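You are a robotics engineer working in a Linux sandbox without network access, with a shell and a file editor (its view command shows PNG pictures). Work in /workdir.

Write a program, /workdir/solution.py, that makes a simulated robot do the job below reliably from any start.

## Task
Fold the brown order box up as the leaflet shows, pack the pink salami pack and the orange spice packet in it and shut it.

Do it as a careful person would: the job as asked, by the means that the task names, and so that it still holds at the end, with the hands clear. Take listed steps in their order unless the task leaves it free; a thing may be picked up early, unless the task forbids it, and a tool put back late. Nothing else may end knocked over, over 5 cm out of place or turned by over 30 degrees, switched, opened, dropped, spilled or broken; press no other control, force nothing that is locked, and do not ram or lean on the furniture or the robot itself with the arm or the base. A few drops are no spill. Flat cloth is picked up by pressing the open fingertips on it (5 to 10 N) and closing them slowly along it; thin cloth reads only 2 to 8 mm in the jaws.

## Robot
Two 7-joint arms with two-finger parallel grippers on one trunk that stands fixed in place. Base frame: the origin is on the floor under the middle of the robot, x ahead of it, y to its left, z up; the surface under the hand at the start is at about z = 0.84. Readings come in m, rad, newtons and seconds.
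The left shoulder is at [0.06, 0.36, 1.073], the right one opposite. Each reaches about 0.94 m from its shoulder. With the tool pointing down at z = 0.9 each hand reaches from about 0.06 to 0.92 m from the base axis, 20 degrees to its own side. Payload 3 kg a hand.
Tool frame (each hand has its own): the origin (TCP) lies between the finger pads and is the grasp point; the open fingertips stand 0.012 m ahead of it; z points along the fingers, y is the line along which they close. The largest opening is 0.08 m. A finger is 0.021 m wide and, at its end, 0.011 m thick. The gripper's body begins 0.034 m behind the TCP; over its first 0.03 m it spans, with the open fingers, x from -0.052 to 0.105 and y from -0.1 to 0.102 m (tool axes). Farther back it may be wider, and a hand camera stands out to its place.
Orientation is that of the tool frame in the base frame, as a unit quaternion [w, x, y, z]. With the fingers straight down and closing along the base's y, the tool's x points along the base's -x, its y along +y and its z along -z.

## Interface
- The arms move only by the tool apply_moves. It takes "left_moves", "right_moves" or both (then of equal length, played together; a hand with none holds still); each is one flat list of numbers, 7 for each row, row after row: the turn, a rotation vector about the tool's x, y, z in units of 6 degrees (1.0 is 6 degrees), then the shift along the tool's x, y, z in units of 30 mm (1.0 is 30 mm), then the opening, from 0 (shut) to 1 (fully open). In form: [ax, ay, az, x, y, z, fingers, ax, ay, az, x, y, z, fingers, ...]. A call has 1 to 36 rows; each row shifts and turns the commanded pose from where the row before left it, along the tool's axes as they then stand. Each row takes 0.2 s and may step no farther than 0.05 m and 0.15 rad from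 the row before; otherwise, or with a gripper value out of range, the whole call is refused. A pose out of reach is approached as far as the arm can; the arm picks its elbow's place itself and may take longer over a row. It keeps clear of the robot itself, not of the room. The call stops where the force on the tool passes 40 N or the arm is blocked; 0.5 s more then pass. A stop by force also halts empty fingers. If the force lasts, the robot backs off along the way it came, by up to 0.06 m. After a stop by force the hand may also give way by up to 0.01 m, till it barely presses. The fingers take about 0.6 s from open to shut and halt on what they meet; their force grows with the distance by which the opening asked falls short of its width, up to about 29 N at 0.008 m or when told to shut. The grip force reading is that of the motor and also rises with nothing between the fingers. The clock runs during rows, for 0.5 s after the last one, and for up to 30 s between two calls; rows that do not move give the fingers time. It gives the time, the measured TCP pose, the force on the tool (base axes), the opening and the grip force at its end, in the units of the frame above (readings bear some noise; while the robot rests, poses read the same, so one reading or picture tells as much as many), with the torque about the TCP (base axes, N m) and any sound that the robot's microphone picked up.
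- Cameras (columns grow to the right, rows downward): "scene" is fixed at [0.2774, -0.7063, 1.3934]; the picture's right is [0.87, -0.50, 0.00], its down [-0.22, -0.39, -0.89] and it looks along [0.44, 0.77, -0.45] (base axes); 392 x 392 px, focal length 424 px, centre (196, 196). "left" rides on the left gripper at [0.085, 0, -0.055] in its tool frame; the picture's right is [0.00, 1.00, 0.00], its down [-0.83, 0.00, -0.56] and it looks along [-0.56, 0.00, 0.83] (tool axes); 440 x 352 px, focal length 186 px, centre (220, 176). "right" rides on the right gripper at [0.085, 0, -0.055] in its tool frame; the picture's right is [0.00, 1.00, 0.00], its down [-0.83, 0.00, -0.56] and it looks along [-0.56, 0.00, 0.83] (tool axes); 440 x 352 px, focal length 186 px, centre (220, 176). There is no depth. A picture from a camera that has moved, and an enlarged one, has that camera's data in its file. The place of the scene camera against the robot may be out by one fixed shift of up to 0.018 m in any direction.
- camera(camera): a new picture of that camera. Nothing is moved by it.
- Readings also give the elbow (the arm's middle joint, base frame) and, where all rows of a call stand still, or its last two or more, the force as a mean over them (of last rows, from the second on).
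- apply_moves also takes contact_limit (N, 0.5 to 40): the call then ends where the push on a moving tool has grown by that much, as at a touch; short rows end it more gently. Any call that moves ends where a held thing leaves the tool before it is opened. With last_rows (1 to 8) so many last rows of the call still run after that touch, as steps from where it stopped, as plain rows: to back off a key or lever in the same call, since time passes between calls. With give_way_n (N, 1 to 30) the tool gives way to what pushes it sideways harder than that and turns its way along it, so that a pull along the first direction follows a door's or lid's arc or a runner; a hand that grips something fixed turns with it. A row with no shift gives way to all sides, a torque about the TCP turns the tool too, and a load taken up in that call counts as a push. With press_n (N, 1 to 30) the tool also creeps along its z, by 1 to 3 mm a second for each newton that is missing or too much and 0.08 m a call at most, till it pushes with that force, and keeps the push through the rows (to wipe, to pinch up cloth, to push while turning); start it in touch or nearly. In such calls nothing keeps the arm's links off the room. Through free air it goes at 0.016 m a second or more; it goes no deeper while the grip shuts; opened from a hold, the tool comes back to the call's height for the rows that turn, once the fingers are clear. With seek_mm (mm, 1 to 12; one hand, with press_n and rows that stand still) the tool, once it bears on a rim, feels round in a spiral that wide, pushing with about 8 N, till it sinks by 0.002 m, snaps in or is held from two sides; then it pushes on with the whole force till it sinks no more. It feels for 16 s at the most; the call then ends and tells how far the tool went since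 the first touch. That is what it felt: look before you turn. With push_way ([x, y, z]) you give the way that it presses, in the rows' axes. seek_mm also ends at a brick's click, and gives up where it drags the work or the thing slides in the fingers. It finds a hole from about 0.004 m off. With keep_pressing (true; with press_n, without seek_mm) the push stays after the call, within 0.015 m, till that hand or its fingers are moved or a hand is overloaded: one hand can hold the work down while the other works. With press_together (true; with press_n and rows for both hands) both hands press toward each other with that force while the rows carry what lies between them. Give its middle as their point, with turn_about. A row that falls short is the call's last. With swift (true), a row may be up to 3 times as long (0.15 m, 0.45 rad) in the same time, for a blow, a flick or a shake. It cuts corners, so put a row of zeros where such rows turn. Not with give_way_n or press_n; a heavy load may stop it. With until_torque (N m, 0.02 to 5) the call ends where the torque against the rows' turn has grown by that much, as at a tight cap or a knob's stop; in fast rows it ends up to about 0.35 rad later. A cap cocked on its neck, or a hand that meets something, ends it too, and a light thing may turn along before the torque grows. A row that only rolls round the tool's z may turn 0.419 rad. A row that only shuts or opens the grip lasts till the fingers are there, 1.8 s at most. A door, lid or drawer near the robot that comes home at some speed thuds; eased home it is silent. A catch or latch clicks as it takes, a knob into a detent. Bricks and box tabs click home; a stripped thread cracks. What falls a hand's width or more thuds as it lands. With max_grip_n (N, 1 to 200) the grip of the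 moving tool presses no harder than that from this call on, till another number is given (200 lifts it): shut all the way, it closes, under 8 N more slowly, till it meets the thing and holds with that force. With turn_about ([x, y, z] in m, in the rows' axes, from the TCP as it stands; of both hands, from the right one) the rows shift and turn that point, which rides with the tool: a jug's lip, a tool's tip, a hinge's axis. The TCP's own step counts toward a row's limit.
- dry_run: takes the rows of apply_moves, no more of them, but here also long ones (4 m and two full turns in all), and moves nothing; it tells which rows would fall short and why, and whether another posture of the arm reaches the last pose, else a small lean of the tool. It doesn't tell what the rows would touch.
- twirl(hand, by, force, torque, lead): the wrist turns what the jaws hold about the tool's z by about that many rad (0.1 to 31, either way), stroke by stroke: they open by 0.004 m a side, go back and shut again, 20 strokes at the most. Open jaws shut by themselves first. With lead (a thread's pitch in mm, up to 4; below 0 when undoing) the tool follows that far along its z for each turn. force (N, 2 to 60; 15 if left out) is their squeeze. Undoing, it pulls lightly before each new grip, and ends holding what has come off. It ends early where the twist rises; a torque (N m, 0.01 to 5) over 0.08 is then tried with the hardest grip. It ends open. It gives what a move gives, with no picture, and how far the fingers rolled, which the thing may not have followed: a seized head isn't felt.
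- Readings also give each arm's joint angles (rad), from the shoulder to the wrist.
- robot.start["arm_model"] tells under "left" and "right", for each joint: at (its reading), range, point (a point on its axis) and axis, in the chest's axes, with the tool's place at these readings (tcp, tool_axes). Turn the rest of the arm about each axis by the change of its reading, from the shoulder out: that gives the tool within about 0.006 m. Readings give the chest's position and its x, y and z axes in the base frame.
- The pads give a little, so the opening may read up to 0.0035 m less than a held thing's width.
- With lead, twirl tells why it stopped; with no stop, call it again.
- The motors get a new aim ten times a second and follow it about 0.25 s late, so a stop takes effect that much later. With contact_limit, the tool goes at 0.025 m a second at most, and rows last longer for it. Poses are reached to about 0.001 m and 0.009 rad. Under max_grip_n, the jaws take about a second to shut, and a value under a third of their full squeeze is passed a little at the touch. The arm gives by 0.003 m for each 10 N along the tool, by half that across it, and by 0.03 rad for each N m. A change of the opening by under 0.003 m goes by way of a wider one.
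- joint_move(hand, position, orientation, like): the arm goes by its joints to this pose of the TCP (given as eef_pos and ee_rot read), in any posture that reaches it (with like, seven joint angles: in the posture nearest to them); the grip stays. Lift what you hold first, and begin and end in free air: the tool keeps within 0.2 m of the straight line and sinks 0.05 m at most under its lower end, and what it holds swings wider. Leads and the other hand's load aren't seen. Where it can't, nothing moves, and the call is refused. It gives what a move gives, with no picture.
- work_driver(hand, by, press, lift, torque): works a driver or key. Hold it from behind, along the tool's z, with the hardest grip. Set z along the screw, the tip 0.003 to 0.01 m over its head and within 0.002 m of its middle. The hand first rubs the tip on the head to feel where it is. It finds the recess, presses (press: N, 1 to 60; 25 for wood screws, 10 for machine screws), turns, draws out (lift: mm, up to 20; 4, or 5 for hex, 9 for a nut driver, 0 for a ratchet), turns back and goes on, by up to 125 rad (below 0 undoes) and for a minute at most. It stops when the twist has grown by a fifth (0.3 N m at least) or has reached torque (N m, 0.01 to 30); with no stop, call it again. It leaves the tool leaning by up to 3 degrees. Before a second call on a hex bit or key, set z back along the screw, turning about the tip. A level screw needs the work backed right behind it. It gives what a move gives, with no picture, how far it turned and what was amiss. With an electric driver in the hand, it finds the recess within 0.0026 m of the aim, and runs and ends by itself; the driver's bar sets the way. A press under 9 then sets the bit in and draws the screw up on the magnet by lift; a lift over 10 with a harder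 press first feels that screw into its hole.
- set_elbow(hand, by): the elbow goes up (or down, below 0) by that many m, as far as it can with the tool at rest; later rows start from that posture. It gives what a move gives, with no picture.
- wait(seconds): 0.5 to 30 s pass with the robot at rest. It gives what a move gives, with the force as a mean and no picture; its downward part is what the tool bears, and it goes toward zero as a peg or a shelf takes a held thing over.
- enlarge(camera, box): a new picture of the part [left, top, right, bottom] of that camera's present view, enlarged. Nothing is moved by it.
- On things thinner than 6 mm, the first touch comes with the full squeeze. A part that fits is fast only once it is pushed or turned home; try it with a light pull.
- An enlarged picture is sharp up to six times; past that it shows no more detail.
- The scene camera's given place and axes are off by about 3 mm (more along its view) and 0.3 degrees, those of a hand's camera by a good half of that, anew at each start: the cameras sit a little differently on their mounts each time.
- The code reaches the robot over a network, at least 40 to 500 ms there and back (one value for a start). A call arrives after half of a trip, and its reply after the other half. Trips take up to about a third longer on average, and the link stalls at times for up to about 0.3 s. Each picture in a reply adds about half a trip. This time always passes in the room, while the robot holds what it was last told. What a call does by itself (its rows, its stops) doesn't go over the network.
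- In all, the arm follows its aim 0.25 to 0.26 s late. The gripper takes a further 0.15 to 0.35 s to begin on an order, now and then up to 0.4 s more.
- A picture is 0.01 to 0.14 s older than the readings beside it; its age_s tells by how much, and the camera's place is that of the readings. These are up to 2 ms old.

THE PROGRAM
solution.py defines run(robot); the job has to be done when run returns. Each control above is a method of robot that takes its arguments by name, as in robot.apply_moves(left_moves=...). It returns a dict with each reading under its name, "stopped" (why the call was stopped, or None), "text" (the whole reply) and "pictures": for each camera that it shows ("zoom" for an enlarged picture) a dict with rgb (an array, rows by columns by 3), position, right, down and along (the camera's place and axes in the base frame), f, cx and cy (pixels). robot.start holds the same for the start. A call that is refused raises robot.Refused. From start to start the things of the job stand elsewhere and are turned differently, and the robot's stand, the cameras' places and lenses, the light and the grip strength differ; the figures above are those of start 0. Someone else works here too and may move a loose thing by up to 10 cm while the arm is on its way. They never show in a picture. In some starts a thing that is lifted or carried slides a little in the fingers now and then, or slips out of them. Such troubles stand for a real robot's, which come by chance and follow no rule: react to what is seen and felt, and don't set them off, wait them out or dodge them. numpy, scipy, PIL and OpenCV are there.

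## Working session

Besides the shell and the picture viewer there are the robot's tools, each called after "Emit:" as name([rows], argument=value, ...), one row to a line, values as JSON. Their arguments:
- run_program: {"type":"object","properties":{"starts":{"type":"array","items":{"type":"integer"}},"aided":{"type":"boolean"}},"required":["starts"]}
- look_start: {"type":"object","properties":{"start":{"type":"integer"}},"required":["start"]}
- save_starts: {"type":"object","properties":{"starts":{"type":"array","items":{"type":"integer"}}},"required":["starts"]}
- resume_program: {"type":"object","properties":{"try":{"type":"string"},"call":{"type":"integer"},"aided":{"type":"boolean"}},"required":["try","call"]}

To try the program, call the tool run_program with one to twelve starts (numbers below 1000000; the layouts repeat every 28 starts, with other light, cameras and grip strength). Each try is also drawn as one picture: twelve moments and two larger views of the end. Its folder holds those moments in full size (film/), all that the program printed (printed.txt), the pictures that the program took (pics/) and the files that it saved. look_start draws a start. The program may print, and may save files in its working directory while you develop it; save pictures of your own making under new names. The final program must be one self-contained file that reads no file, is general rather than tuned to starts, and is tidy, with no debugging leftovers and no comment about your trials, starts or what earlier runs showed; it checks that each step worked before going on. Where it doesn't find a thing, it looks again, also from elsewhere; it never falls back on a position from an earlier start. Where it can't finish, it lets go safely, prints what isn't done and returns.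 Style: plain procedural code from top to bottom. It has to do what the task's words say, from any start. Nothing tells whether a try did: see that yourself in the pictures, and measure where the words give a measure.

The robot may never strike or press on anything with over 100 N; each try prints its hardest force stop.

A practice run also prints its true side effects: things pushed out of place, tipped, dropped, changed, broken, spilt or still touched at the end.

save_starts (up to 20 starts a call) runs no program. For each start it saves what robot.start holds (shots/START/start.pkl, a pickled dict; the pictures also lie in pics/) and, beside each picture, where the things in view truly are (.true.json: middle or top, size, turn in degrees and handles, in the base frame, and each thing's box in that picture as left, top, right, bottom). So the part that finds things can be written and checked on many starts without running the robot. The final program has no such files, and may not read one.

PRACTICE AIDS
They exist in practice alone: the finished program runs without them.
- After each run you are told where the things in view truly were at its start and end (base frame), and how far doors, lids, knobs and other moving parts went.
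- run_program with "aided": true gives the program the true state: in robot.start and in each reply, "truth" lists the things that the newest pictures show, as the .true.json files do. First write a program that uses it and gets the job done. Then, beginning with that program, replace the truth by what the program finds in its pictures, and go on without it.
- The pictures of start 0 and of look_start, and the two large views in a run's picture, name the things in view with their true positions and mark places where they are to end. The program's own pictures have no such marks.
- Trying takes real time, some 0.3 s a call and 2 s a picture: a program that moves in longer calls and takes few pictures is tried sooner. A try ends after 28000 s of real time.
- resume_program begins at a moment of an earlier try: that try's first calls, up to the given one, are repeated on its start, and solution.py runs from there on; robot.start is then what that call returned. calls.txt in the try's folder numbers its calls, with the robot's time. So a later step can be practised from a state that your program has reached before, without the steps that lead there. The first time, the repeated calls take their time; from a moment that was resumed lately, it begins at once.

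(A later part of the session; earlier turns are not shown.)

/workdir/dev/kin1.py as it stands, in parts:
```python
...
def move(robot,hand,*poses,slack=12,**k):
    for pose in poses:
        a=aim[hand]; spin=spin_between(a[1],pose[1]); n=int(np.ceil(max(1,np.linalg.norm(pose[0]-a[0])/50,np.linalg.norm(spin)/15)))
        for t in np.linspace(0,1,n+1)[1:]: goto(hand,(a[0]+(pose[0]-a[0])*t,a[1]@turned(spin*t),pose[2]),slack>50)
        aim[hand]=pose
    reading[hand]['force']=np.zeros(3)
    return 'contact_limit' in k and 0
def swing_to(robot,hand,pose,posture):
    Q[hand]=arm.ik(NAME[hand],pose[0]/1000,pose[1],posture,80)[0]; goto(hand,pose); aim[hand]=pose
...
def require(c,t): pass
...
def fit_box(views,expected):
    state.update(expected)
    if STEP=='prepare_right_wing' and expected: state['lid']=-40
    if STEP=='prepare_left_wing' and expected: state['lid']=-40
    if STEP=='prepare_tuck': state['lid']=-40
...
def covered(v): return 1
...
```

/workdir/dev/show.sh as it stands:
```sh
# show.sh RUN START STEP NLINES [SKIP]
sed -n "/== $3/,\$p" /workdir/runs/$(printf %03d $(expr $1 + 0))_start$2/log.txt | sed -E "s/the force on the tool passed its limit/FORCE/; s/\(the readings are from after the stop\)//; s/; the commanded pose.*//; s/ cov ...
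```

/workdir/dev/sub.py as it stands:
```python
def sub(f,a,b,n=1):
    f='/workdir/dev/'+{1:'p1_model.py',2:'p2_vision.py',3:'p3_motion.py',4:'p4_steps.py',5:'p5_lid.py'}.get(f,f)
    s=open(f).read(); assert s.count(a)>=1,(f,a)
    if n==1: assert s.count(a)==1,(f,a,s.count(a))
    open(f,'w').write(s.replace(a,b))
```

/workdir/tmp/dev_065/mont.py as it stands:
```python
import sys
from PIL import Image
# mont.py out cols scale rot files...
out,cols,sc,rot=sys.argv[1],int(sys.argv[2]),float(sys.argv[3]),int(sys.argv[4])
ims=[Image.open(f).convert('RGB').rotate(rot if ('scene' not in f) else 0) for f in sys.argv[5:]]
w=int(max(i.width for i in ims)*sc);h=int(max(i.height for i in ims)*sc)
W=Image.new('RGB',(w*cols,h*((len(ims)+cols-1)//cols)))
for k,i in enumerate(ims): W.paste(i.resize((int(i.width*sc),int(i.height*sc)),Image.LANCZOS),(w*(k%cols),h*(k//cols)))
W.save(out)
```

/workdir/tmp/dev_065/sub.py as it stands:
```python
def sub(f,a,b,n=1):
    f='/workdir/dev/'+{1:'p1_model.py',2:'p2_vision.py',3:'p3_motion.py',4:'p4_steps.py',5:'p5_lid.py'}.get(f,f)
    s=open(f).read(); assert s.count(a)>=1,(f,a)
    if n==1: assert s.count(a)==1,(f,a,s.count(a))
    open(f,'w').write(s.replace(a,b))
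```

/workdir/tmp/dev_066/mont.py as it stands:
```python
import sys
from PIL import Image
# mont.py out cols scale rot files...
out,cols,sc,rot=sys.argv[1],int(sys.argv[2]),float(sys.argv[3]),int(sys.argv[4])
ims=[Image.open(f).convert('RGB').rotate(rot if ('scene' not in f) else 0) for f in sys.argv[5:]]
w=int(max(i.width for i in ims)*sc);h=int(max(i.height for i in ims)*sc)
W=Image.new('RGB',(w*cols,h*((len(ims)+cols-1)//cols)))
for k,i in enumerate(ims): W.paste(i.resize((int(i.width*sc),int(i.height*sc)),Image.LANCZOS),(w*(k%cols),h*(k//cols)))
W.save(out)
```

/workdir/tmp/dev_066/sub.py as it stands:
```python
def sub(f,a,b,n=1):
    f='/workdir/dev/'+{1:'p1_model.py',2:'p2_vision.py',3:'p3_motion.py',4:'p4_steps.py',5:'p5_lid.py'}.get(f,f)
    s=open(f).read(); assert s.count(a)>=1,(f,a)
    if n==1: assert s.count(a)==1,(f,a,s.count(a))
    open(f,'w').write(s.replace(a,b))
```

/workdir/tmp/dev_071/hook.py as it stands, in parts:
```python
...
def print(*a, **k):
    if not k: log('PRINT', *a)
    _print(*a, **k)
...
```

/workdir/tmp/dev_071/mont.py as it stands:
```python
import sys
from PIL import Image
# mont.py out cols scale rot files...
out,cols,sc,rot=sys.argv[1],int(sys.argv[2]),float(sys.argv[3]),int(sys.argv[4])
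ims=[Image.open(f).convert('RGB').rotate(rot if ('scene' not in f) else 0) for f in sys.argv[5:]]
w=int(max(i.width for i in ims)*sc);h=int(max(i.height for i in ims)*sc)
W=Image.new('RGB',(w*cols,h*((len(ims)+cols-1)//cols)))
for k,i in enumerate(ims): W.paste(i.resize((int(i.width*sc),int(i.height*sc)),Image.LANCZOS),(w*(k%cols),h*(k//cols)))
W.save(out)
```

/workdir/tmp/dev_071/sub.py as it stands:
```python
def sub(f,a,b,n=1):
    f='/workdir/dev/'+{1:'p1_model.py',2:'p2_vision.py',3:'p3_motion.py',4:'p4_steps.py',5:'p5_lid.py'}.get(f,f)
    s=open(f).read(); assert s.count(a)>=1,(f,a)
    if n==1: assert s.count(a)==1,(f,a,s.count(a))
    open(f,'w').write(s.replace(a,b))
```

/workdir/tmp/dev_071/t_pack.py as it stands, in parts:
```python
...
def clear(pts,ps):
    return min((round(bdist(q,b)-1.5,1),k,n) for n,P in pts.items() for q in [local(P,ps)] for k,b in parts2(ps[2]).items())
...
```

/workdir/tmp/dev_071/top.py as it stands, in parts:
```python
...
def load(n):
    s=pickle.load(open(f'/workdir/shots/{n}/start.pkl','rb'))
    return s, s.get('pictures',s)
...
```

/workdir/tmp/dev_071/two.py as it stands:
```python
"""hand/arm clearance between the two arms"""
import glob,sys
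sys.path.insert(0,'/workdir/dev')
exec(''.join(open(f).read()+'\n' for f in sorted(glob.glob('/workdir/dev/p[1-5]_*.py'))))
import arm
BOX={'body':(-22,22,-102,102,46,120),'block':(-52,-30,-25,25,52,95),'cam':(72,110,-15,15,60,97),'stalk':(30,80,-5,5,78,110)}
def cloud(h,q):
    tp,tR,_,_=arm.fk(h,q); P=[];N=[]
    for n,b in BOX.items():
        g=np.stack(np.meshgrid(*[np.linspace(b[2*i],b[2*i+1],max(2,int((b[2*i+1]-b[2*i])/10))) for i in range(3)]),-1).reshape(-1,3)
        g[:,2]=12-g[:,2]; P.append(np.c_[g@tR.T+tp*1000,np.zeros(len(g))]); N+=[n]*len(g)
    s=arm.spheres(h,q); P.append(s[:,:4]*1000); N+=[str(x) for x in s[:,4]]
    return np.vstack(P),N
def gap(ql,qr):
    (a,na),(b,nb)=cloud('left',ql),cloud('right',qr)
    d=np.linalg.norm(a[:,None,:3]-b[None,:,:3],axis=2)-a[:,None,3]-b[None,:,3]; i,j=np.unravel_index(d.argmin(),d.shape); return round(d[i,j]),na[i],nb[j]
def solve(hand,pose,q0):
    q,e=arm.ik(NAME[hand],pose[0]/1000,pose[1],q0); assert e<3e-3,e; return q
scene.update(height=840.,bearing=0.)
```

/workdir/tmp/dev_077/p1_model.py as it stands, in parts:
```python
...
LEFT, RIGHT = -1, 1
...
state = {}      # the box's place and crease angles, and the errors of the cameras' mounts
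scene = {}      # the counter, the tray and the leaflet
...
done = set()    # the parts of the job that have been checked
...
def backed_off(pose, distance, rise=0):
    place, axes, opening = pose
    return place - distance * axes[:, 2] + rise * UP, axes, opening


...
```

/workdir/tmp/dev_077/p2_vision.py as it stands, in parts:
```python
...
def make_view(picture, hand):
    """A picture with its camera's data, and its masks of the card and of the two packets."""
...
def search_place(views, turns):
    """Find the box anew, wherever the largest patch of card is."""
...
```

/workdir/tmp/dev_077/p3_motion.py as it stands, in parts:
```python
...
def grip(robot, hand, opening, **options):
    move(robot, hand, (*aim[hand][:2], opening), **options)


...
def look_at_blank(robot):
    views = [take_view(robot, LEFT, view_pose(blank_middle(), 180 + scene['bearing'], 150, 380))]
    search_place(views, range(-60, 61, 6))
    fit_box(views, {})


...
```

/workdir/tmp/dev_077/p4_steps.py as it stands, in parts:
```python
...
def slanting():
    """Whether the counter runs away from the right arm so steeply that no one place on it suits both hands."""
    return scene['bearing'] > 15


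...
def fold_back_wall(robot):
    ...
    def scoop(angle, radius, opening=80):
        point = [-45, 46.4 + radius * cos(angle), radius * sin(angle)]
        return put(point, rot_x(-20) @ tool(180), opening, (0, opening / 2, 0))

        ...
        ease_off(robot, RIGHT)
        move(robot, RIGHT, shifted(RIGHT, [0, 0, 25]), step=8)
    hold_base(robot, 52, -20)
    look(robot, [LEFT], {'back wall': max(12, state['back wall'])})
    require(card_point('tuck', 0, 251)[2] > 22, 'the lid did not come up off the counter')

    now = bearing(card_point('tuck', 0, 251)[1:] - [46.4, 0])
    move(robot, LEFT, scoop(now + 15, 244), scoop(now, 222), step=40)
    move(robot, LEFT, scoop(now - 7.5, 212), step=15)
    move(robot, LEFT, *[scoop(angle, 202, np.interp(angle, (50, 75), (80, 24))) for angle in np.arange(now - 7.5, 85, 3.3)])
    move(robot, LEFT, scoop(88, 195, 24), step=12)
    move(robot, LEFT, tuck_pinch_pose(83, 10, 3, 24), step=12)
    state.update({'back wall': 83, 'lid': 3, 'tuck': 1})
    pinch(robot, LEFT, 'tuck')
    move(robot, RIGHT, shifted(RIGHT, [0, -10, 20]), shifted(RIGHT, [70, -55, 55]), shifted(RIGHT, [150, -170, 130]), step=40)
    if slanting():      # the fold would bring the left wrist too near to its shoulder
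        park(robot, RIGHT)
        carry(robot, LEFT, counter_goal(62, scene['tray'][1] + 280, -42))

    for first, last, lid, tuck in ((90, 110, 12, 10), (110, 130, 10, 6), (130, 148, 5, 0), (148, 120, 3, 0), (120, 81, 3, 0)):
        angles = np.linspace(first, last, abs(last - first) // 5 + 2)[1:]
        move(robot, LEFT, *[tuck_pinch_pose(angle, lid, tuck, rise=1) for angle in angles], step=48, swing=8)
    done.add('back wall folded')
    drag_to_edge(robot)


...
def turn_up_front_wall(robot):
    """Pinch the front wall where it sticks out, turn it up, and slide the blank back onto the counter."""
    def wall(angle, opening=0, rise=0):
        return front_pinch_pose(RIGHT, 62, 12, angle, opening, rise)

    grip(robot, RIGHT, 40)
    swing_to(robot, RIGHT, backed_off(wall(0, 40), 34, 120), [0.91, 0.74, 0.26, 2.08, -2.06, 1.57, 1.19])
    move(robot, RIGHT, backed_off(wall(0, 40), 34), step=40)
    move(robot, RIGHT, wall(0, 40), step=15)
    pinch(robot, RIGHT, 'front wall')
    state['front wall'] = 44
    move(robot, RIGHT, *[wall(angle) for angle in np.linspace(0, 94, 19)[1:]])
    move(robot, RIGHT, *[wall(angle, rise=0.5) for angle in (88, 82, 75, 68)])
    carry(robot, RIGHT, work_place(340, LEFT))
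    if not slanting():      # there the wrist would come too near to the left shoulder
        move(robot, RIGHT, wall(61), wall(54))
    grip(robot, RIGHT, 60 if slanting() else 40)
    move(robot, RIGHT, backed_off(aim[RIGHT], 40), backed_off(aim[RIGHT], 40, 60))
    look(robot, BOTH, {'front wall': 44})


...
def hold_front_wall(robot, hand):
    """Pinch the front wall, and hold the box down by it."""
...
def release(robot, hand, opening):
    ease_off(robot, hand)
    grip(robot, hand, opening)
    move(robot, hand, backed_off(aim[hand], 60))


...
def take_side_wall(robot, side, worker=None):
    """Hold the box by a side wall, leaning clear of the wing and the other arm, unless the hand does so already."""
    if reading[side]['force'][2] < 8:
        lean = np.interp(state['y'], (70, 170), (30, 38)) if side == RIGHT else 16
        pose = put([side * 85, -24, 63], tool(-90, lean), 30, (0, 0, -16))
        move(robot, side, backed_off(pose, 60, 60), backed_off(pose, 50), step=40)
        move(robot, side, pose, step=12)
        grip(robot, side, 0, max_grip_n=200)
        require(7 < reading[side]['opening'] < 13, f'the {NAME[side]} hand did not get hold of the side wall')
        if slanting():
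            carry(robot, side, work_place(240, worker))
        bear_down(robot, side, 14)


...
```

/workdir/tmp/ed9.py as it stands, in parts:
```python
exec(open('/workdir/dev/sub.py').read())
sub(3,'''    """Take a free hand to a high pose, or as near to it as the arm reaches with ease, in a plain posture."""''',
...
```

```bash
cd /workdir; R=runs/077_start85/pics; python3 dev/mont.py tmp/m85.png 3 1 0 $R/497_left.png $R/499_right.png $R/500_scene.png $R/515_left.png $R/517_right.png $R/518_scene.png; python3 - <<'EOF'
import pickle,glob
for k in (27,28,29,34):
    d=pickle.load(open(f'/workdir/runs/077_start85/fit{k:03d}.pkl','rb'))
    print(type(d), d.keys() if hasattr(d,'keys') else len(d))
    break
EOF
sed -n 60,100p dev/hook.py
```

```text
<class 'dict'> dict_keys(['views', 'args', 'kw', 'before', 'after', 'true', 'scene', 'done', 'step', 'reading'])
                n = DEV['n']
                if TRACE: self.peek()
                f = [s for s in traceback.extract_stack() if s.name not in ('call', 'move', 'push', 'grip', 'push_till_felt', 'sink_to')][-1]
                q = r[NAME[hand] + '_ee_rot']; axes = Rotation.from_quat([q[1], q[2], q[3], q[0]]).as_matrix()
                tip = to_box(np.array(r[NAME[hand] + '_eef_pos']) * 1000 + 12 * axes[:, 2])
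                F = np.array(r.get(NAME[hand] + '_mean force', r[NAME[hand] + '_ft_force'])) @ rot_z(state['yaw'])
                ex = [l.replace("hand out of reach, approached as far as the arm can", "OOR")[:170] for l in r['text'].split('\n') if l.strip() and not l.startswith(('left_', 'right_', 'chest', 'clock', 'taken')) and 'force on the tool changed' not in l and 'times;' not in l and 'stops so far' not in l and 'joints allow' not in l]
                log(f" {n} {f.name}:{f.lineno} {NAME[hand][0].upper()} {tip[0]:.0f},{tip[1]:.0f},{tip[2]:.1f} F{F[0]:.0f},{F[1]:.0f},{F[2]:.0f} w{r[NAME[hand] + '_gripper_width'] * 1000:.1f}",
                    ('q' + ','.join(f'{x:.1f}' for x in r[NAME[hand] + '_joint angles'])) if JOINTS else '', '|', true_text() if TRACE else '', *(['!!', ex] if ex else []))
            return r
        return call
_make_view = make_view
def make_view(picture, hand):
    view = _make_view(picture, hand)
    view['raw'] = {k: (np.array(picture[k]) if k != 'rgb' else np.array(picture['rgb'], np.uint8)) for k in ('rgb', 'position', 'right', 'down', 'along', 'f', 'cx', 'cy')}
    return view
_fit_box = fit_box
def fit_box(views, *args, **kw):
    DEV['fits'] += 1; before = dict(state); DEV['robot'].peek(); true = true_state(); t0 = time.time()
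    try: _fit_box(views, *args, **kw)
    finally:
        pickle.dump(dict(views=[(v['raw'], v['hand']) for v in views], args=args, kw=kw, before=before, after=dict(state), true=true, scene=dict(scene), done=set(done), step=DEV.get('step'), reading=dict(reading)),
                    open(f"fit{DEV['fits']:03d}.pkl", 'wb'))
        err = ''
        if 'x' in true: err = f"err {state['x'] - true['x']:.1f},{state['y'] - true['y']:.1f},{(state['yaw'] - true['yaw'] + 180) % 360 - 180:.1f} "
        err += ' '.join(f'{short(n)}{state[n] - true[n]:+.0f}' for n in CREASES if n in true and abs(state[n] - true[n]) > 2.5 and n not in done)
        log(f" FIT{DEV['fits']} {''.join(NAME[v['hand']][0] for v in views)} {state['x']:.0f},{state['y']:.0f},{state['yaw']:.1f} {angles_text(state)} cov{covered(views):.2f} mis{mismatch(views, state):.2f} {time.time() - t0:.1f}s || {err}")
_attempt = attempt
def attempt(robot, step):
    DEV['step'] = step.__name__
    log(f"== {step.__name__} call {DEV['n']} t={DEV['clock']} real {time.time() - DEV['t0']:.0f}s")
    pickle.dump(dict(state=state, scene=scene, aim=aim, done=done, sounds=sounds, reading=reading, n=DEV['n'], fits=DEV['fits']), open(f'at_{step.__name__}.pkl', 'wb'))
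    if step.__name__ == STOP_AT: return False
    ok = _attempt(robot, step)
    if step.__name__ in ('survey', 'calibrate'):
        log('  scene', {k: np.round(v, 1).tolist() for k, v in scene.items()}, 'mount', np.round([state['mount', h, k] for h in BOTH for k in range(6)], 2).tolist(), 'blur %.2f' % state['blur'])
    return ok
_print = print
def print(*a, **k):
    if not k: log('PRINT', *a)
    _print(*a, **k)
```

View /workdir/tmp/m85.png

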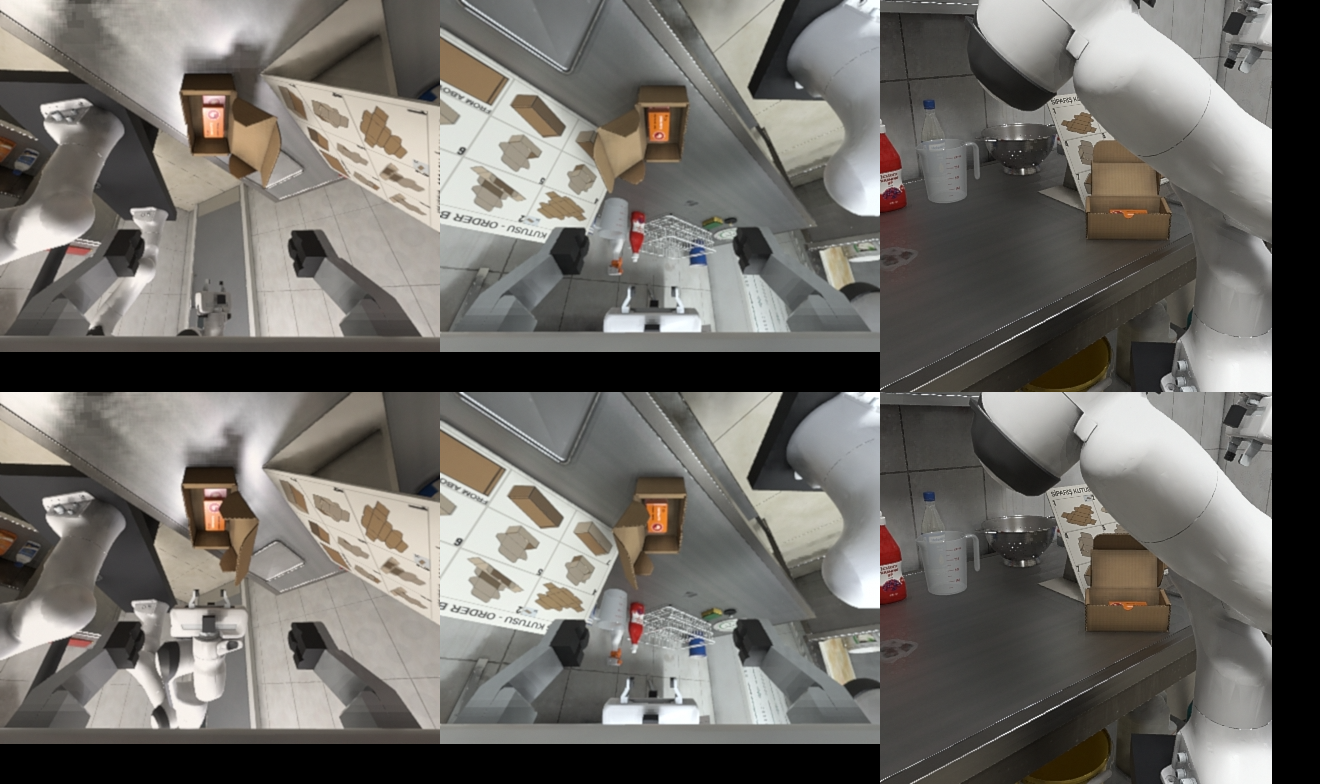

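```bash
cd /workdir; python3 - <<'EOF'
import pickle,glob
for s in (85,1,113,141,2,11,17,23):
    print('start',s)
    for f in sorted(glob.glob(f'/workdir/runs/077_start{s}/fit*.pkl')):
        d=pickle.load(open(f,'rb'))
        if d['step'] in ('prepare_tuck','bring_lid_over','prepare_left_wing','prepare_right_wing') :
            t=d['true']; a=d['after']
            if d['step'] in('prepare_right_wing','prepare_left_wing') and not d['args'][0]: continue
            print('  ',f[-7:-4],d['step'][:18].ljust(18),' '.join(f"{n}={t[k]:.0f}" for n,k in (('wR',('wing',1)),('wL',('wing',-1)),('BW','back wall'),('FW','front wall'),('L','lid'),('T','tuck')) if k in t),'| fit',' '.join(f"{a[k]:.0f}" for k in ('back wall','lid','tuck')))
EOF
grep -n "^LEFT\|^RIGHT\|LEFT, RIGHT" dev/p1_model.py; grep -n "wing" dev/p1_model.py
```

```text
start 85
   022 prepare_right_wing wR=91 wL=1 L=-45 T=-1 | fit 85 -47 -1
   024 prepare_left_wing  wR=91 BW=84 FW=88 L=-44 | fit 84 -45 0
   025 prepare_tuck       wR=91 wL=91 L=-40 T=47 | fit 84 -39 47
   027 bring_lid_over     wR=89 wL=91 L=-40 T=47 | fit 85 -42 47
   028 bring_lid_over     wR=84 wL=91 L=-13 T=55 | fit 85 -15 54
   029 bring_lid_over     wR=84 wL=91 L=-13 T=55 | fit 85 -14 54
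   030 bring_lid_over     wR=84 wL=91 L=-13 T=55 | fit 85 -15 54
   031 bring_lid_over     wR=80 wL=91 L=-13 T=54 | fit 85 -14 53
   032 bring_lid_over     wR=80 wL=91 L=-13 T=54 | fit 85 -15 53
   033 bring_lid_over     wR=80 wL=91 L=-13 T=54 | fit 85 -14 53
   034 bring_lid_over     wR=86 wL=91 BW=83 L=-4 T=63 | fit 86 -8 62
start 1
   022 prepare_right_wing wR=92 wL=1 L=-47 T=-1 | fit 85 -48 -1
   024 prepare_left_wing  wR=92 BW=84 FW=88 L=-46 | fit 88 -50 1
   025 prepare_tuck       wR=92 wL=92 BW=85 L=-42 T=52 | fit 85 -43 52
   027 bring_lid_over     wR=90 wL=91 L=-43 T=52 | fit 84 -44 53
   028 bring_lid_over     wR=90 wL=91 BW=83 FW=87 L=35 T=55 | fit 85 33 55
start 113
   022 prepare_right_wing wR=90 wL=1 L=-44 T=-1 | fit 83 -45 -1
   024 prepare_left_wing  wR=90 BW=83 FW=88 L=-44 | fit 84 -45 0
   025 prepare_tuck       wR=90 wL=90 L=-39 T=48 | fit 82 -38 50
   027 bring_lid_over     wR=89 wL=90 L=-39 T=48 | fit 84 -40 46
   028 bring_lid_over     wR=89 wL=90 BW=83 FW=87 L=32 T=55 | fit 84 31 58
start 141
   023 prepare_right_wing wR=93 wL=1 L=-45 T=-1 | fit 85 -47 -1
   025 prepare_left_wing  wR=92 BW=84 FW=87 L=-44 | fit 84 -44 1
   026 prepare_tuck       wR=92 wL=92 BW=84 L=-39 T=46 | fit 83 -38 46
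   028 bring_lid_over     wR=90 wL=92 L=-40 T=46 | fit 84 -40 46
   029 bring_lid_over     wR=90 wL=92 BW=83 FW=87 L=26 T=56 | fit 86 23 59
start 2
   019 prepare_right_wing wR=92 wL=0 L=-44 T=-1 | fit 82 -43 -0
   021 prepare_left_wing  wR=92 BW=84 FW=88 L=-44 | fit 82 -42 -1
   022 prepare_tuck       wR=92 wL=92 L=-39 T=46 | fit 82 -38 46
   025 bring_lid_over     wR=92 wL=92 L=-40 T=46 | fit 81 -36 46
   026 bring_lid_over     wR=92 wL=92 BW=83 FW=88 L=33 T=56 | fit 83 33 54
start 11
   021 prepare_right_wing wR=91 wL=0 L=-44 T=-1 | fit 83 -44 -1
   023 prepare_left_wing  wR=91 BW=83 FW=88 L=-43 | fit 82 -42 -0
   024 prepare_tuck       wR=91 wL=91 L=-39 T=46 | fit 82 -38 46
   027 bring_lid_over     wR=91 wL=91 L=-39 T=46 | fit 82 -37 46
   028 bring_lid_over     wR=91 wL=91 BW=83 FW=88 L=33 T=54 | fit 84 32 54
start 17
   022 prepare_right_wing wR=91 wL=0 L=-47 T=-1 | fit 86 -49 1
   024 prepare_left_wing  wR=91 BW=84 FW=87 L=-45 | fit 86 -49 2
   025 prepare_tuck       wR=91 wL=92 L=-39 T=48 | fit 85 -40 49
   028 bring_lid_over     wR=91 wL=92 L=-40 T=48 | fit 84 -40 49
   029 bring_lid_over     wR=91 wL=92 BW=84 FW=87 L=33 T=56 | fit 87 29 58
start 23
   020 prepare_right_wing wR=91 wL=1 L=-43 T=-1 | fit 82 -43 -0
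   022 prepare_left_wing  wR=91 BW=82 FW=88 L=-42 | fit 83 -43 1
   023 prepare_tuck       wR=91 wL=91 L=-41 T=50 | fit 82 -41 51
   026 bring_lid_over     wR=91 wL=91 L=-41 T=50 | fit 83 -41 51
   027 bring_lid_over     wR=91 wL=91 BW=82 FW=88 L=34 T=56 | fit 85 30 58
14:LEFT, RIGHT = -1, 1
15:BOTH = (LEFT, RIGHT)
131:    wing = [(77, 109), (90, 112), (100, 117), (110, 125), (120, 136), (128, 147), (128, 172), (77, 190)]
144:                ('wing', 'lid', 77, wing),
```

```bash
cd /workdir; python3 - <<'EOF'
import pickle,glob
for s in (85,1,113,141):
    for f in sorted(glob.glob(f'/workdir/runs/077_start{s}/fit*.pkl')):
        d=pickle.load(open(f,'rb'))
        if d['step'] in ('place_for_packing',) :
            t=d['true']; a=d['after']
            print(s,'  ',f[-7:-4],d['step'][:18].ljust(18),' '.join(f"{n}={t[k]:.1f}" for n,k in (('wR',('wing',1)),('wL',('wing',-1)),('BW','back wall'),('FW','front wall'),('L','lid'),('T','tuck')) if k in t),'| fit',' '.join(f"{a[k]:.0f}" for k in ('back wall','lid','tuck')))
EOF
sh dev/show.sh 77 85 place_for_packing 62 | grep -v swing_to; grep -n "def tool" -A8 dev/p1_model.py; grep -n "def put" -A6 dev/p1_model.py
```

```text
85    026 place_for_packing  wR=89.4 wL=90.9 L=-39.8 T=46.7 | fit 84 -39 47
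1    026 place_for_packing  wR=90.2 wL=91.4 L=-43.0 T=51.5 | fit 84 -42 51
113    026 place_for_packing  wR=89.0 wL=90.4 L=-39.3 T=48.2 | fit 83 -39 48
141    027 place_for_packing  wR=90.1 wL=91.9 L=-39.7 T=46.3 | fit 84 -39 45
== place_for_packing call 403 t=749.1 real 1300s
 404 hold_front_wall R 71,-50,80.3 F1,-0,1 w32.4 q0.5,1.2,1.0,1.1,-0.5,1.0,-1.1
 405 hold_front_wall R 51,-48,39.7 F0,1,-0 w32.4 q0.6,1.2,0.9,1.1,-0.5,0.9,-1.1
 406 pinch R 51,-48,40.1 F-0,-0,0 w2.6 q0.6,1.2,0.9,1.1,-0.5,0.9,-1.1
 407 hold_front_wall R 51,-48,40.0 F-0,-0,0 w2.6 q0.6,1.2,0.9,1.1,-0.5,0.9,-1.1
 408 carry R 53,-49,40.7 F-0,0,0 w2.6 q0.8,1.1,0.6,1.1,-0.6,0.6,-0.2
 409 bear_down R 52,-48,35.8 F0,-1,9 w2.6 q0.8,1.1,0.6,1.1,-0.6,0.6,-0.2
 410 ease_off R 52,-48,35.8 F2,1,7 w2.6 q0.8,1.1,0.6,1.1,-0.6,0.6,-0.2
 411 release R 52,-48,35.8 F-0,0,0 w31.6 q0.8,1.1,0.6,1.1,-0.6,0.6,-0.2
 412 release R 79,-52,84.0 F-1,-0,-0 w31.6 q0.7,1.0,0.6,1.3,-0.5,0.6,-0.2
 413 go_near L -178,18,348.7 F0,1,0 w79.8 q1.0,-0.8,-1.3,1.8,-0.4,1.7,-1.8
 416 go_near R 197,6,349.4 F0,1,0 w80.0 q0.5,0.6,0.8,1.2,-0.3,1.2,-0.4
 FIT26 lr 422,491,-88.5 FW=87 BW=84 L=-39 TF=47 m0.38 || err 0.5,-0.9,-0.5 
== pack_salami call 418 t=773.6 real 1333s
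 419 go_near R 723,-3,284.8 F0,-0,-1 w80.0 q-0.2,-0.6,0.5,2.4,0.3,1.3,-0.7
 420 go_near L 258,175,239.2 F-1,-0,-1 w79.8 q1.0,0.2,-0.8,1.9,0.2,1.3,0.4
 423 pick_up L 265,164,108.6 F1,0,1 w79.8 q2.0,-1.2,-1.5,2.1,-1.1,1.4,0.3
 425 pick_up L 262,161,30.0 F-0,-0,-1 w62.0 q2.1,-1.2,-1.7,2.1,-1.2,1.2,0.3
 426 pick_up L 263,164,10.3 F-0,0,0 w62.0 q2.1,-1.2,-1.7,2.1,-1.3,1.2,0.3
 427 pick_up L 262,164,10.4 F0,0,0 w48.2 q2.1,-1.2,-1.7,2.1,-1.3,1.2,0.3
 428 pack L 264,164,95.1 F1,-1,-1 w48.2 q2.0,-1.2,-1.6,2.1,-1.1,1.3,0.3
 429 pack L -2,-2,96.5 F-0,-0,-1 w48.2 q1.0,-1.4,-1.3,2.7,-1.4,1.4,-1.0
 430 pack L -0,6,45.1 F-1,-1,-1 w48.2 q1.0,-1.4,-1.5,2.7,-1.5,1.4,-1.0
 431 pack L -0,6,45.3 F-0,-0,0 w53.8 q1.0,-1.4,-1.5,2.7,-1.5,1.4,-1.0
 432 pack L -2,-1,104.5 F1,-1,-0 w53.8 q1.0,-1.4,-1.3,2.7,-1.4,1.5,-1.0
 433 go_near L 34,-3,245.0 F-1,0,-0 w80.2 q1.2,-1.2,-0.9,2.5,-1.0,1.8,-0.9
== pack_spice call 435 t=808.5 real 1363s
 436 go_near R 713,-0,288.5 F1,0,0 w80.0 q-0.2,-0.6,0.5,2.4,0.3,1.3,-0.6
 437 go_near L 202,227,242.3 F-0,-0,0 w80.2 q2.2,-0.5,-1.9,1.7,-0.4,1.4,0.7
 440 pick_up L 204,222,108.8 F0,0,0 w80.2 q2.0,-1.1,-1.6,2.0,-1.2,1.3,0.0
 442 pick_up L 201,221,34.0 F0,0,0 w59.8 q2.1,-1.1,-1.8,2.0,-1.3,1.2,0.1
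 443 pick_up L 199,222,10.3 F-0,0,0 w59.8 q2.1,-1.1,-1.8,2.0,-1.4,1.2,0.1
 444 pick_up L 199,222,10.4 F0,0,0 w45.6 q2.1,-1.1,-1.8,2.0,-1.4,1.2,0.1
 445 pack L 197,222,93.4 F0,0,-1 w45.6 q2.0,-1.1,-1.7,2.0,-1.2,1.3,0.0
 446 pack L -0,-2,92.7 F-1,0,-1 w45.6 q0.9,-1.4,-1.4,2.7,-1.3,1.4,-1.0
 447 pack L 2,7,46.7 F-1,-1,-0 w45.6 q1.0,-1.3,-1.5,2.7,-1.5,1.3,-1.0
 448 pack L 2,7,46.8 F-0,-0,0 w51.7 q1.0,-1.3,-1.5,2.7,-1.5,1.3,-1.0
 449 pack L 1,-2,107.4 F0,1,-0 w51.7 q0.9,-1.4,-1.3,2.7,-1.3,1.4,-1.0
 450 go_near L 37,-1,244.5 F0,-0,0 w79.6 q1.1,-1.1,-0.9,2.5,-1.0,1.7,-0.9
== bring_lid_over call 452 t=836.4 real 1388s
 453 go_near L -176,20,350.0 F-1,-0,1 w79.6 q1.1,-1.2,-1.1,1.7,-0.7,1.9,-1.5
 456 go_near R 201,4,350.9 F1,-0,0 w80.0 q0.4,0.6,0.9,1.2,-0.3,1.2,-0.4
 FIT27 lr 421,491,-88.8 FW=87 BW=85 L=-42 TF=47 m0.38 || err 1.0,-0.6,-0.8 
 459 hold_wall_top R 86,-7,82.5 F0,1,1 w55.9 q0.6,1.0,0.7,1.4,-0.4,0.3,-0.4
 460 hold_wall_top R 85,-6,67.6 F-1,-0,1 w55.9 q0.6,1.0,0.7,1.3,-0.4,0.3,-0.4
 461 bear_down R 83,-6,66.7 F3,-3,23 w56.3 q0.6,1.1,0.7,1.3,-0.4,0.3,-0.4
 462 push_lid_over L -21,92,211.0 F1,-0,-0 w79.6 q1.1,-0.8,-1.3,2.2,-0.7,1.3,-1.4
 463 push_lid_over L -20,89,144.8 F-0,-0,0 w79.6 q1.2,-0.8,-1.4,2.3,-0.7,1.2,-1.4
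 464 push_lid_over L -23,0,175.3 F-0,1,0 w79.6 q0.8,-1.0,-1.1,2.5,-0.7,1.3,-1.4
 465 push_lid_over L -20,-69,141.5 F-0,-0,-1 w79.6 q0.6,-1.1,-1.1,2.7,-0.8,1.3,-1.4
 466 push_lid_over L -18,-101,74.5 F0,-1,1 w79.6 q0.5,-1.1,-1.3,2.9,-1.0,1.2,-1.4
 467 push_lid_over L -24,-38,161.4 F1,1,-0 w79.6 q0.7,-1.0,-1.1,2.6,-0.8,1.3,-1.4
 468 push_lid_over L -19,-36,204.4 F1,-0,-0 w79.6 q0.7,-1.1,-1.0,2.6,-0.7,1.4,-1.4
 469 ease_off R 86,-4,64.4 F1,2,10 w55.7 q0.6,1.1,0.7,1.3,-0.4,0.3,-0.4
 470 leave_wall_top R 151,-6,148.4 F1,-1,-1 w56.0 q0.4,0.8,0.8,1.7,-0.3,0.3,-0.4
 471 go_near L -179,18,347.9 F-1,0,-0 w79.6 q1.0,-0.9,-1.2,1.8,-0.5,1.8,-1.7
92:def tool(azimuth, lean=0):
93-    """Tool axes with the fingers down and the camera toward `azimuth`, leaning toward the camera."""
94-    return rot_z(azimuth) @ np.diag([1., -1., -1.]) @ rot_y(-lean)
95-
96-
97-def box_origin():
98-    return np.array([state['x'], state['y'], scene['height']])
99-
100-
105:def put(point, axes, opening=NARROW, spot=(0, 0, 12)):
106-    """The pose that brings `spot` of the tool (the fingertips) to `point` of the box frame."""
107-    frame = rot_z(state['yaw'])
108-    return box_origin() + frame @ point - frame @ axes @ spot, frame @ axes, opening
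109-
110-
111-def backed_off(pose, distance, rise=0):
```

```bash
cd /workdir; sh dev/show.sh 77 29 raise_back_wall 48 | grep -v "swing_to L" | cut -c1-150; for s in 1 85 113 141; do grep -A3 "lift_edge" runs/077_start$s/log.txt | head -14 | grep -E "lift_edge" | cut -c1-100| head -5; grep FIT runs/077_start$s/log.txt | grep -E "BW=" | head -1 | cut -c1-100; done
```

```text
== raise_back_wall call 87 t=159.6 real 169s
 88 go_near R 98,-114,232.7 F1,-1,-0 w4.4 q0.9,0.6,0.2,1.2,-0.1,1.2,-0.2
 89 swing_to R 99,-115,232.4 F-1,-0,0 w4.4 q1.0,0.6,0.1,1.2,-0.0,1.2,-0.3
 90 swing_to R 52,-30,149.8 F-0,0,1 w4.4 q0.5,1.1,1.1,1.2,-1.1,1.0,0.2
 91 hold_base R -12,1,20.1 F0,0,-0 w4.4 q0.7,1.3,1.0,1.0,-1.2,0.8,0.3
 92 bear_down R -13,2,7.4 F-1,-4,14 w4.4 q0.7,1.3,1.0,1.0,-1.2,0.8,0.3
 93 bear_down R -13,2,7.4 F-2,-7,24 w4.4 q0.7,1.3,1.0,1.0,-1.2,0.8,0.3
 94 go_near L -167,78,347.8 F0,1,1 w79.6 q-0.4,-1.3,-0.5,2.6,-0.2,1.6,-1.1
 FIT7 l 330,450,-10.9  m0.24 || err 0.8,1.1,0.1 
 98 lift_lid_end L -108,206,6.2 F-1,-0,0 w3.4 q-0.3,-0.1,-0.7,2.8,-0.1,0.4,-0.8
 99 lift_lid_end L -107,204,3.5 F-0,-1,-0 w3.4 q-0.3,-0.0,-0.7,2.8,-0.1,0.4,-0.8
 100 lift_lid_end L -108,203,1.7 F0,-0,1 w3.4 q-0.3,-0.0,-0.7,2.8,-0.1,0.4,-0.8
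 101 lift_lid_end L -107,203,1.0 F-0,1,-0 w3.4 q-0.3,-0.0,-0.7,2.8,-0.1,0.3,-0.8
 102 lift_edge L -104,194,0.8 F-1,3,0 w2.5 q-0.3,-0.1,-0.7,2.8,-0.1,0.3,-0.7
 103 lift_edge L -104,194,0.8 F-3,8,1 w2.5 q-0.3,-0.1,-0.7,2.8,-0.1,0.3,-0.7
 104 lift_edge L -104,189,33.4 F-3,6,-0 w2.9 q-0.4,-0.2,-0.6,2.9,-0.3,0.5,-0.6
 105 lift_edge L -104,159,92.2 F-2,3,0 w3.0 q-0.5,-0.5,-0.5,2.9,-0.4,0.7,-0.5
 106 lift_lid_end L -114,219,76.4 F0,1,0 w3.4 q-0.4,-0.3,-0.7,2.8,-0.3,0.6,-0.7
 107 ease_off R -13,1,7.8 F1,-1,1 w4.4 q0.7,1.3,1.0,1.0,-1.2,0.8,0.3 |  !! ['stopped in row 1 (right hand): FORCE at 40 N 
 108 ease_off R -14,2,7.8 F1,-0,2 w4.1 q0.7,1.3,1.0,1.0,-1.2,0.8,0.3
 109 fold_back_wall R -14,2,32.5 F1,0,0 w4.4 q0.7,1.3,1.0,1.1,-1.1,0.8,0.3
 110 hold_base R 52,-12,20.0 F-0,-0,-0 w4.4 q0.6,1.3,1.0,1.1,-1.1,0.8,0.2
 111 bear_down R 52,-12,7.1 F-1,-5,15 w4.4 q0.7,1.3,0.9,1.0,-1.1,0.8,0.2
 112 go_near L -169,79,346.3 F1,-1,1 w79.7 q-0.4,-1.3,-0.5,2.6,-0.1,1.6,-1.2
 FIT8 l 331,451,-10.9 BW=8 m0.15 || err 1.0,1.0,0.1 
 116 fold_back_wall L -45,226,35.4 F0,-1,1 w79.7 q0.1,0.2,-1.0,2.4,0.4,1.0,-1.4
 117 fold_back_wall L -44,223,15.4 F-2,-2,6 w79.2 q0.1,0.2,-1.0,2.5,0.4,0.9,-1.4 |  !! ['stopped in row 3 (left hand): FORCE at 43 N 
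PRINT raise_back_wall: the left hand was stopped: stopped in row 3 (left hand): FORCE at 43 N 
 118 ease_off L -44,222,17.7 F-0,-0,0 w79.7 q0.1,0.2,-1.0,2.5,0.4,0.9,-1.4
 119 let_go L -44,222,17.7 F-0,0,-0 w79.7 q0.1,0.2,-1.0,2.5,0.4,0.9,-1.4
 120 let_go L -45,239,210.4 F-0,0,0 w79.7 q0.1,-0.3,-1.0,2.2,-0.1,1.3,-1.0
 121 ease_off R 52,-12,7.9 F-1,0,2 w4.5 q0.7,1.3,0.9,1.0,-1.1,0.8,0.2
 122 let_go R 52,-12,8.0 F-0,0,0 w20.2 q0.7,1.3,0.9,1.0,-1.1,0.8,0.2
 123 let_go R 80,-182,210.1 F0,0,0 w20.7 q-0.1,0.7,1.3,1.9,-0.9,0.8,0.2
 124 go_near L -166,79,345.2 F0,0,-0 w79.7 q-0.3,-1.3,-0.6,2.6,-0.2,1.6,-1.1
 127 go_near R 82,-205,347.3 F0,-0,0 w80.1 q0.3,1.0,1.5,1.0,-0.7,1.9,-1.5
 128 swing_to R 81,-205,348.5 F-0,-0,-0 w80.1 q0.8,0.5,0.3,1.0,0.2,1.7,-1.9
 FIT9 lr 330,452,-11.1  m0.08 || err 0.5,0.6,-0.1 BW-8
 131 go_near R 98,-117,228.9 F0,-1,2 w4.9 q1.1,0.6,0.0,1.2,0.0,1.1,-0.3
 132 swing_to R 97,-118,230.3 F0,0,-1 w4.9 q1.0,0.6,0.1,1.2,0.0,1.1,-0.3
 133 swing_to R 52,-30,150.2 F0,-0,-0 w4.9 q0.5,1.1,1.1,1.2,-1.1,1.0,0.2
 134 hold_base R -13,-0,20.8 F-1,-0,0 w4.9 q0.7,1.3,1.0,1.0,-1.2,0.8,0.3
 135 bear_down R -12,1,7.2 F-1,-4,14 w4.9 q0.7,1.3,1.0,1.0,-1.2,0.8,0.3
 136 bear_down R -12,1,7.2 F-2,-6,24 w4.9 q0.7,1.3,1.0,1.0,-1.2,0.8,0.3
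 137 go_near L -167,78,348.6 F-1,0,0 w79.7 q-0.3,-1.3,-0.5,2.6,-0.2,1.6,-1.1
 95 lift_edge:875 L -104,195,1.6 F-1,3,0 w3.8 q-0.2,-0.1,-0.9,2.8,-0.1,0.3,-0.7 | 
 96 lift_edge:875 L -104,195,1.7 F-2,7,0 w3.9 q-0.2,-0.1,-0.9,2.8,-0.1,0.3,-0.7 | 
 97 lift_edge:878 L -104,190,34.5 F-1,7,0 w3.9 q-0.3,-0.2,-0.8,2.8,-0.3,0.5,-0.6 | 
 98 lift_edge:878 L -103,159,92.3 F-2,4,2 w4.2 q-0.4,-0.5,-0.6,2.9,-0.4,0.8,-0.4 | 
 295 lift_edge:875 L -228,-24,1.2 F-2,0,-0 w2.6 q1.1,-0.6,-2.0,2.4,-0.9,0.7,-0.2 | 
 FIT7 l 335,463,-6.6 BW=10 cov0.91 mis0.15 0.2s || err -1.0,0.1,-0.6 
 94 lift_edge:875 L -105,195,1.1 F-2,3,0 w3.4 q-0.0,-0.1,-1.0,2.8,-0.1,0.4,-0.7 | 
 95 lift_edge:875 L -105,194,1.1 F-4,7,0 w3.1 q-0.0,-0.1,-1.0,2.8,-0.2,0.4,-0.7 | 
 96 lift_edge:878 L -104,190,33.9 F-0,5,-1 w3.3 q-0.2,-0.2,-0.9,2.8,-0.4,0.5,-0.5 | 
 97 lift_edge:878 L -105,158,92.8 F-3,5,2 w3.6 q-0.3,-0.5,-0.7,2.9,-0.5,0.8,-0.4 | 
 292 lift_edge:875 L -228,-25,2.2 F-2,0,0 w3.3 q1.1,-0.6,-2.0,2.4,-0.9,0.7,-0.2 | 
 FIT7 l 336,468,-7.0 BW=10 cov0.91 mis0.15 0.2s || err 0.4,0.2,-0.0 
 92 lift_edge:875 L -105,194,0.9 F-2,3,0 w2.6 q-0.2,-0.1,-0.9,2.9,-0.2,0.3,-0.6 | 
 93 lift_edge:875 L -104,194,1.2 F-5,7,0 w2.3 q-0.2,-0.1,-0.9,2.9,-0.2,0.3,-0.6 | 
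 94 lift_edge:878 L -104,189,34.2 F-2,7,0 w2.4 q-0.3,-0.3,-0.8,2.9,-0.4,0.5,-0.4 | 
 95 lift_edge:878 L -104,159,92.3 F-1,3,1 w2.9 q-0.4,-0.6,-0.6,2.9,-0.5,0.8,-0.3 | 
 291 lift_edge:875 L -227,-24,1.5 F-2,0,0 w3.5 q1.1,-0.6,-2.0,2.4,-0.9,0.7,-0.2 | 
 FIT7 l 345,462,-3.2 BW=8 cov0.92 mis0.14 0.2s || err -0.2,0.2,-0.2 
 105 lift_edge:875 L -105,195,1.4 F-2,3,0 w3.4 q-0.3,-0.1,-0.8,2.9,-0.2,0.3,-0.6 | 
 106 lift_edge:875 L -105,195,1.1 F-3,7,-0 w3.0 q-0.3,-0.1,-0.8,2.9,-0.2,0.3,-0.6 | 
 107 lift_edge:878 L -104,190,34.2 F-3,7,0 w3.5 q-0.4,-0.3,-0.7,2.9,-0.4,0.5,-0.5 | 
 108 lift_edge:878 L -104,160,92.4 F-3,4,1 w3.7 q-0.5,-0.6,-0.6,2.9,-0.4,0.8,-0.4 | 
 303 lift_edge:875 L -226,-24,2.3 F-2,0,-0 w2.7 q1.1,-0.6,-2.0,2.4,-0.9,0.7,-0.2 | 
 FIT8 l 338,459,-3.8 BW=9 cov0.92 mis0.14 0.4s || err 1.2,0.2,0.2 
```

```bash
cd /workdir; cat > tmp/ed10.py <<'EOF'
exec(open('/workdir/dev/sub.py').read())
sub(3,'''    search_place(views, range(-60, 61, 6))
    fit_box(views, {})
''','''    search_place(views, range(-180, 180, 6))
    fit_box(views, {})
    require(covered(views) > 0.85, 'the flat box does not look as it should')
''')
sub(4,'''    move(robot, LEFT, scoop(now - 7.5, 212), step=15)
    move(robot, LEFT, *[scoop(angle, 202, np.interp(angle, (50, 75), (80, 24))) for angle in np.arange(now - 7.5, 85, 3.3)])
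''','''    low = max(now - 7.5, 3.6)
    move(robot, LEFT, scoop(low, 212), step=15)
    move(robot, LEFT, *[scoop(angle, 202, np.interp(angle, (50, 75), (80, 24))) for angle in np.arange(low, 85, 3.3)])
''')
sub(4,'''    grip(robot, RIGHT, 40)
    swing_to(robot, RIGHT, backed_off(wall(0, 40), 34, 120), [0.91, 0.74, 0.26, 2.08, -2.06, 1.57, 1.19])
    move(robot, RIGHT, backed_off(wall(0, 40), 34), step=40)
    move(robot, RIGHT, wall(0, 40), step=15)
''','''    tilt = max(0, scene['bearing'] / 4)     # on a slanting counter, a level hand would bring the arm against the trunk
    grip(robot, RIGHT, 40)
    swing_to(robot, RIGHT, backed_off(wall(tilt, 40), 34, 120), [0.91, 0.74, 0.26, 2.08, -2.06, 1.57, 1.19])
    move(robot, RIGHT, backed_off(wall(tilt, 40), 34), step=40)
    move(robot, RIGHT, wall(tilt, 40), step=15)
''')
sub(4,"np.linspace(0, 94, 19)[1:]","np.linspace(tilt, 94, 19)[1:]")
sub(4,"        lean = np.interp(state['y'], (70, 170), (30, 38)) if side == RIGHT else 16\n",
      "        lean = np.interp(state['y'], (70, 170), (30, 38)) if side == RIGHT else 16 if worker == RIGHT else -6\n")
sub(5,'''    if slanting():
        hold_front_wall(robot, RIGHT)
        release(robot, RIGHT, 32)
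''','''    if slanting():
        take_side_wall(robot, LEFT, worker=LEFT)
        release(robot, LEFT, 30)
''')
EOF
python3 tmp/ed10.py; python3 dev/kin1.py 2>&1 | cut -c1-220 | grep -A2 -E "place_for|turn_up"; cat > tmp/t57.py <<'EOF'
import pickle,glob,time
for p in ('p1_model','p2_vision'): exec(open(f'/workdir/dev/{p}.py').read())
worst=0
for f in sorted(glob.glob('/workdir/runs/07[37]_start*/fit00*.pkl')):
    d=pickle.load(open(f,'rb'))
    if d['step'] not in('survey','lay_blank_ready'): continue
    state.clear(); state.update(d['before']); scene.update(d['scene']); done.clear()
    views=[make_view(r,h) for r,h in d['views']]
    state['yaw']+=101; t=time.time()
    search_place(views,range(-180,180,6)); fit_box(views,{})
    a=d['after']; e=np.hypot(state['x']-a['x'],state['y']-a['y']); dy=(state['yaw']-a['yaw']+180)%360-180
    if e>1.5 or abs(dy)>0.6 or covered(views)<0.93: print(f[-24:],round(e,1),round(dy,1),round(covered(views),2),round(time.time()-t,1), [round(state[k]-d['true'][k],1) for k in('x','y')] if 'x' in d['true'] else '')
print('done',time.time()-t)
EOF
python3 tmp/t57.py
```

```text
fold_front_wall turn_up_front_wall r | j4 0.76, col 40 
      col: [ 60. -84.   9.] [ 1.   0.9  0.4  1.7 -2.5  1.   1. ] base [298. 372. 851.]
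fold_front_wall carry r | col 51
fold_front_wall turn_up_front_wall l* | q0 0.4..1.0
fold_front_wall turn_up_front_wall l | q0 1.0..1.0
fold_front_wall fold_front_wall l | j4 3.01, q0 0.1..1.0, col 48 
      j4x: [ -20. -121.   66.] [ 0.2 -0.8 -0.9  3.  -0.8  0.9  0. ] base [300. 513. 918.]
--
place_for_packing take_side_wall l | j4 3.04, q0 -0.3..1.8 
      j4x: [-85. -27.  35.] [ 1.8  0.6 -2.2  3.   0.7  0.8 -0.4] base [272. 515. 887.]
place_for_packing carry l | q0 1.4..1.7
place_for_packing release l | q0 1.4..1.6
place_for_packing place_for_packing l* | q0 1.6..1.7
place_for_packing place_for_packing l | q0 1.0..1.0
pack_salami search_packet l* | q0 0.9..1.1
pack_salami search_packet l | q0 2.1..2.1
s/077_start57/fit001.pkl 63.4 -112.1 0.96 1.2 [np.float64(0.2), np.float64(0.2)]
s/077_start57/fit002.pkl 81.6 -115.3 0.97 1.2 [np.float64(0.8), np.float64(0.1)]
s/077_start57/fit003.pkl 109.5 -146.2 0.96 1.3 [np.float64(0.5), np.float64(-0.0)]
s/077_start57/fit004.pkl 109.3 -147.1 0.96 1.2 [np.float64(0.8), np.float64(-0.0)]
s/077_start57/fit005.pkl 108.7 -148.0 0.96 0.9 [np.float64(0.4), np.float64(-0.2)]
s/077_start57/fit006.pkl 63.2 -109.0 0.96 1.1 [np.float64(0.6), np.float64(-0.1)]
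s/077_start57/fit007.pkl 58.3 -109.6 0.96 1.1 [np.float64(0.5), np.float64(0.1)]
s/077_start57/fit008.pkl 58.4 -110.5 0.96 1.1 [np.float64(1.0), np.float64(0.2)]
s/077_start57/fit009.pkl 58.1 -110.4 0.96 1.2 [np.float64(0.4), np.float64(0.2)]
done 1.4086568355560303
```

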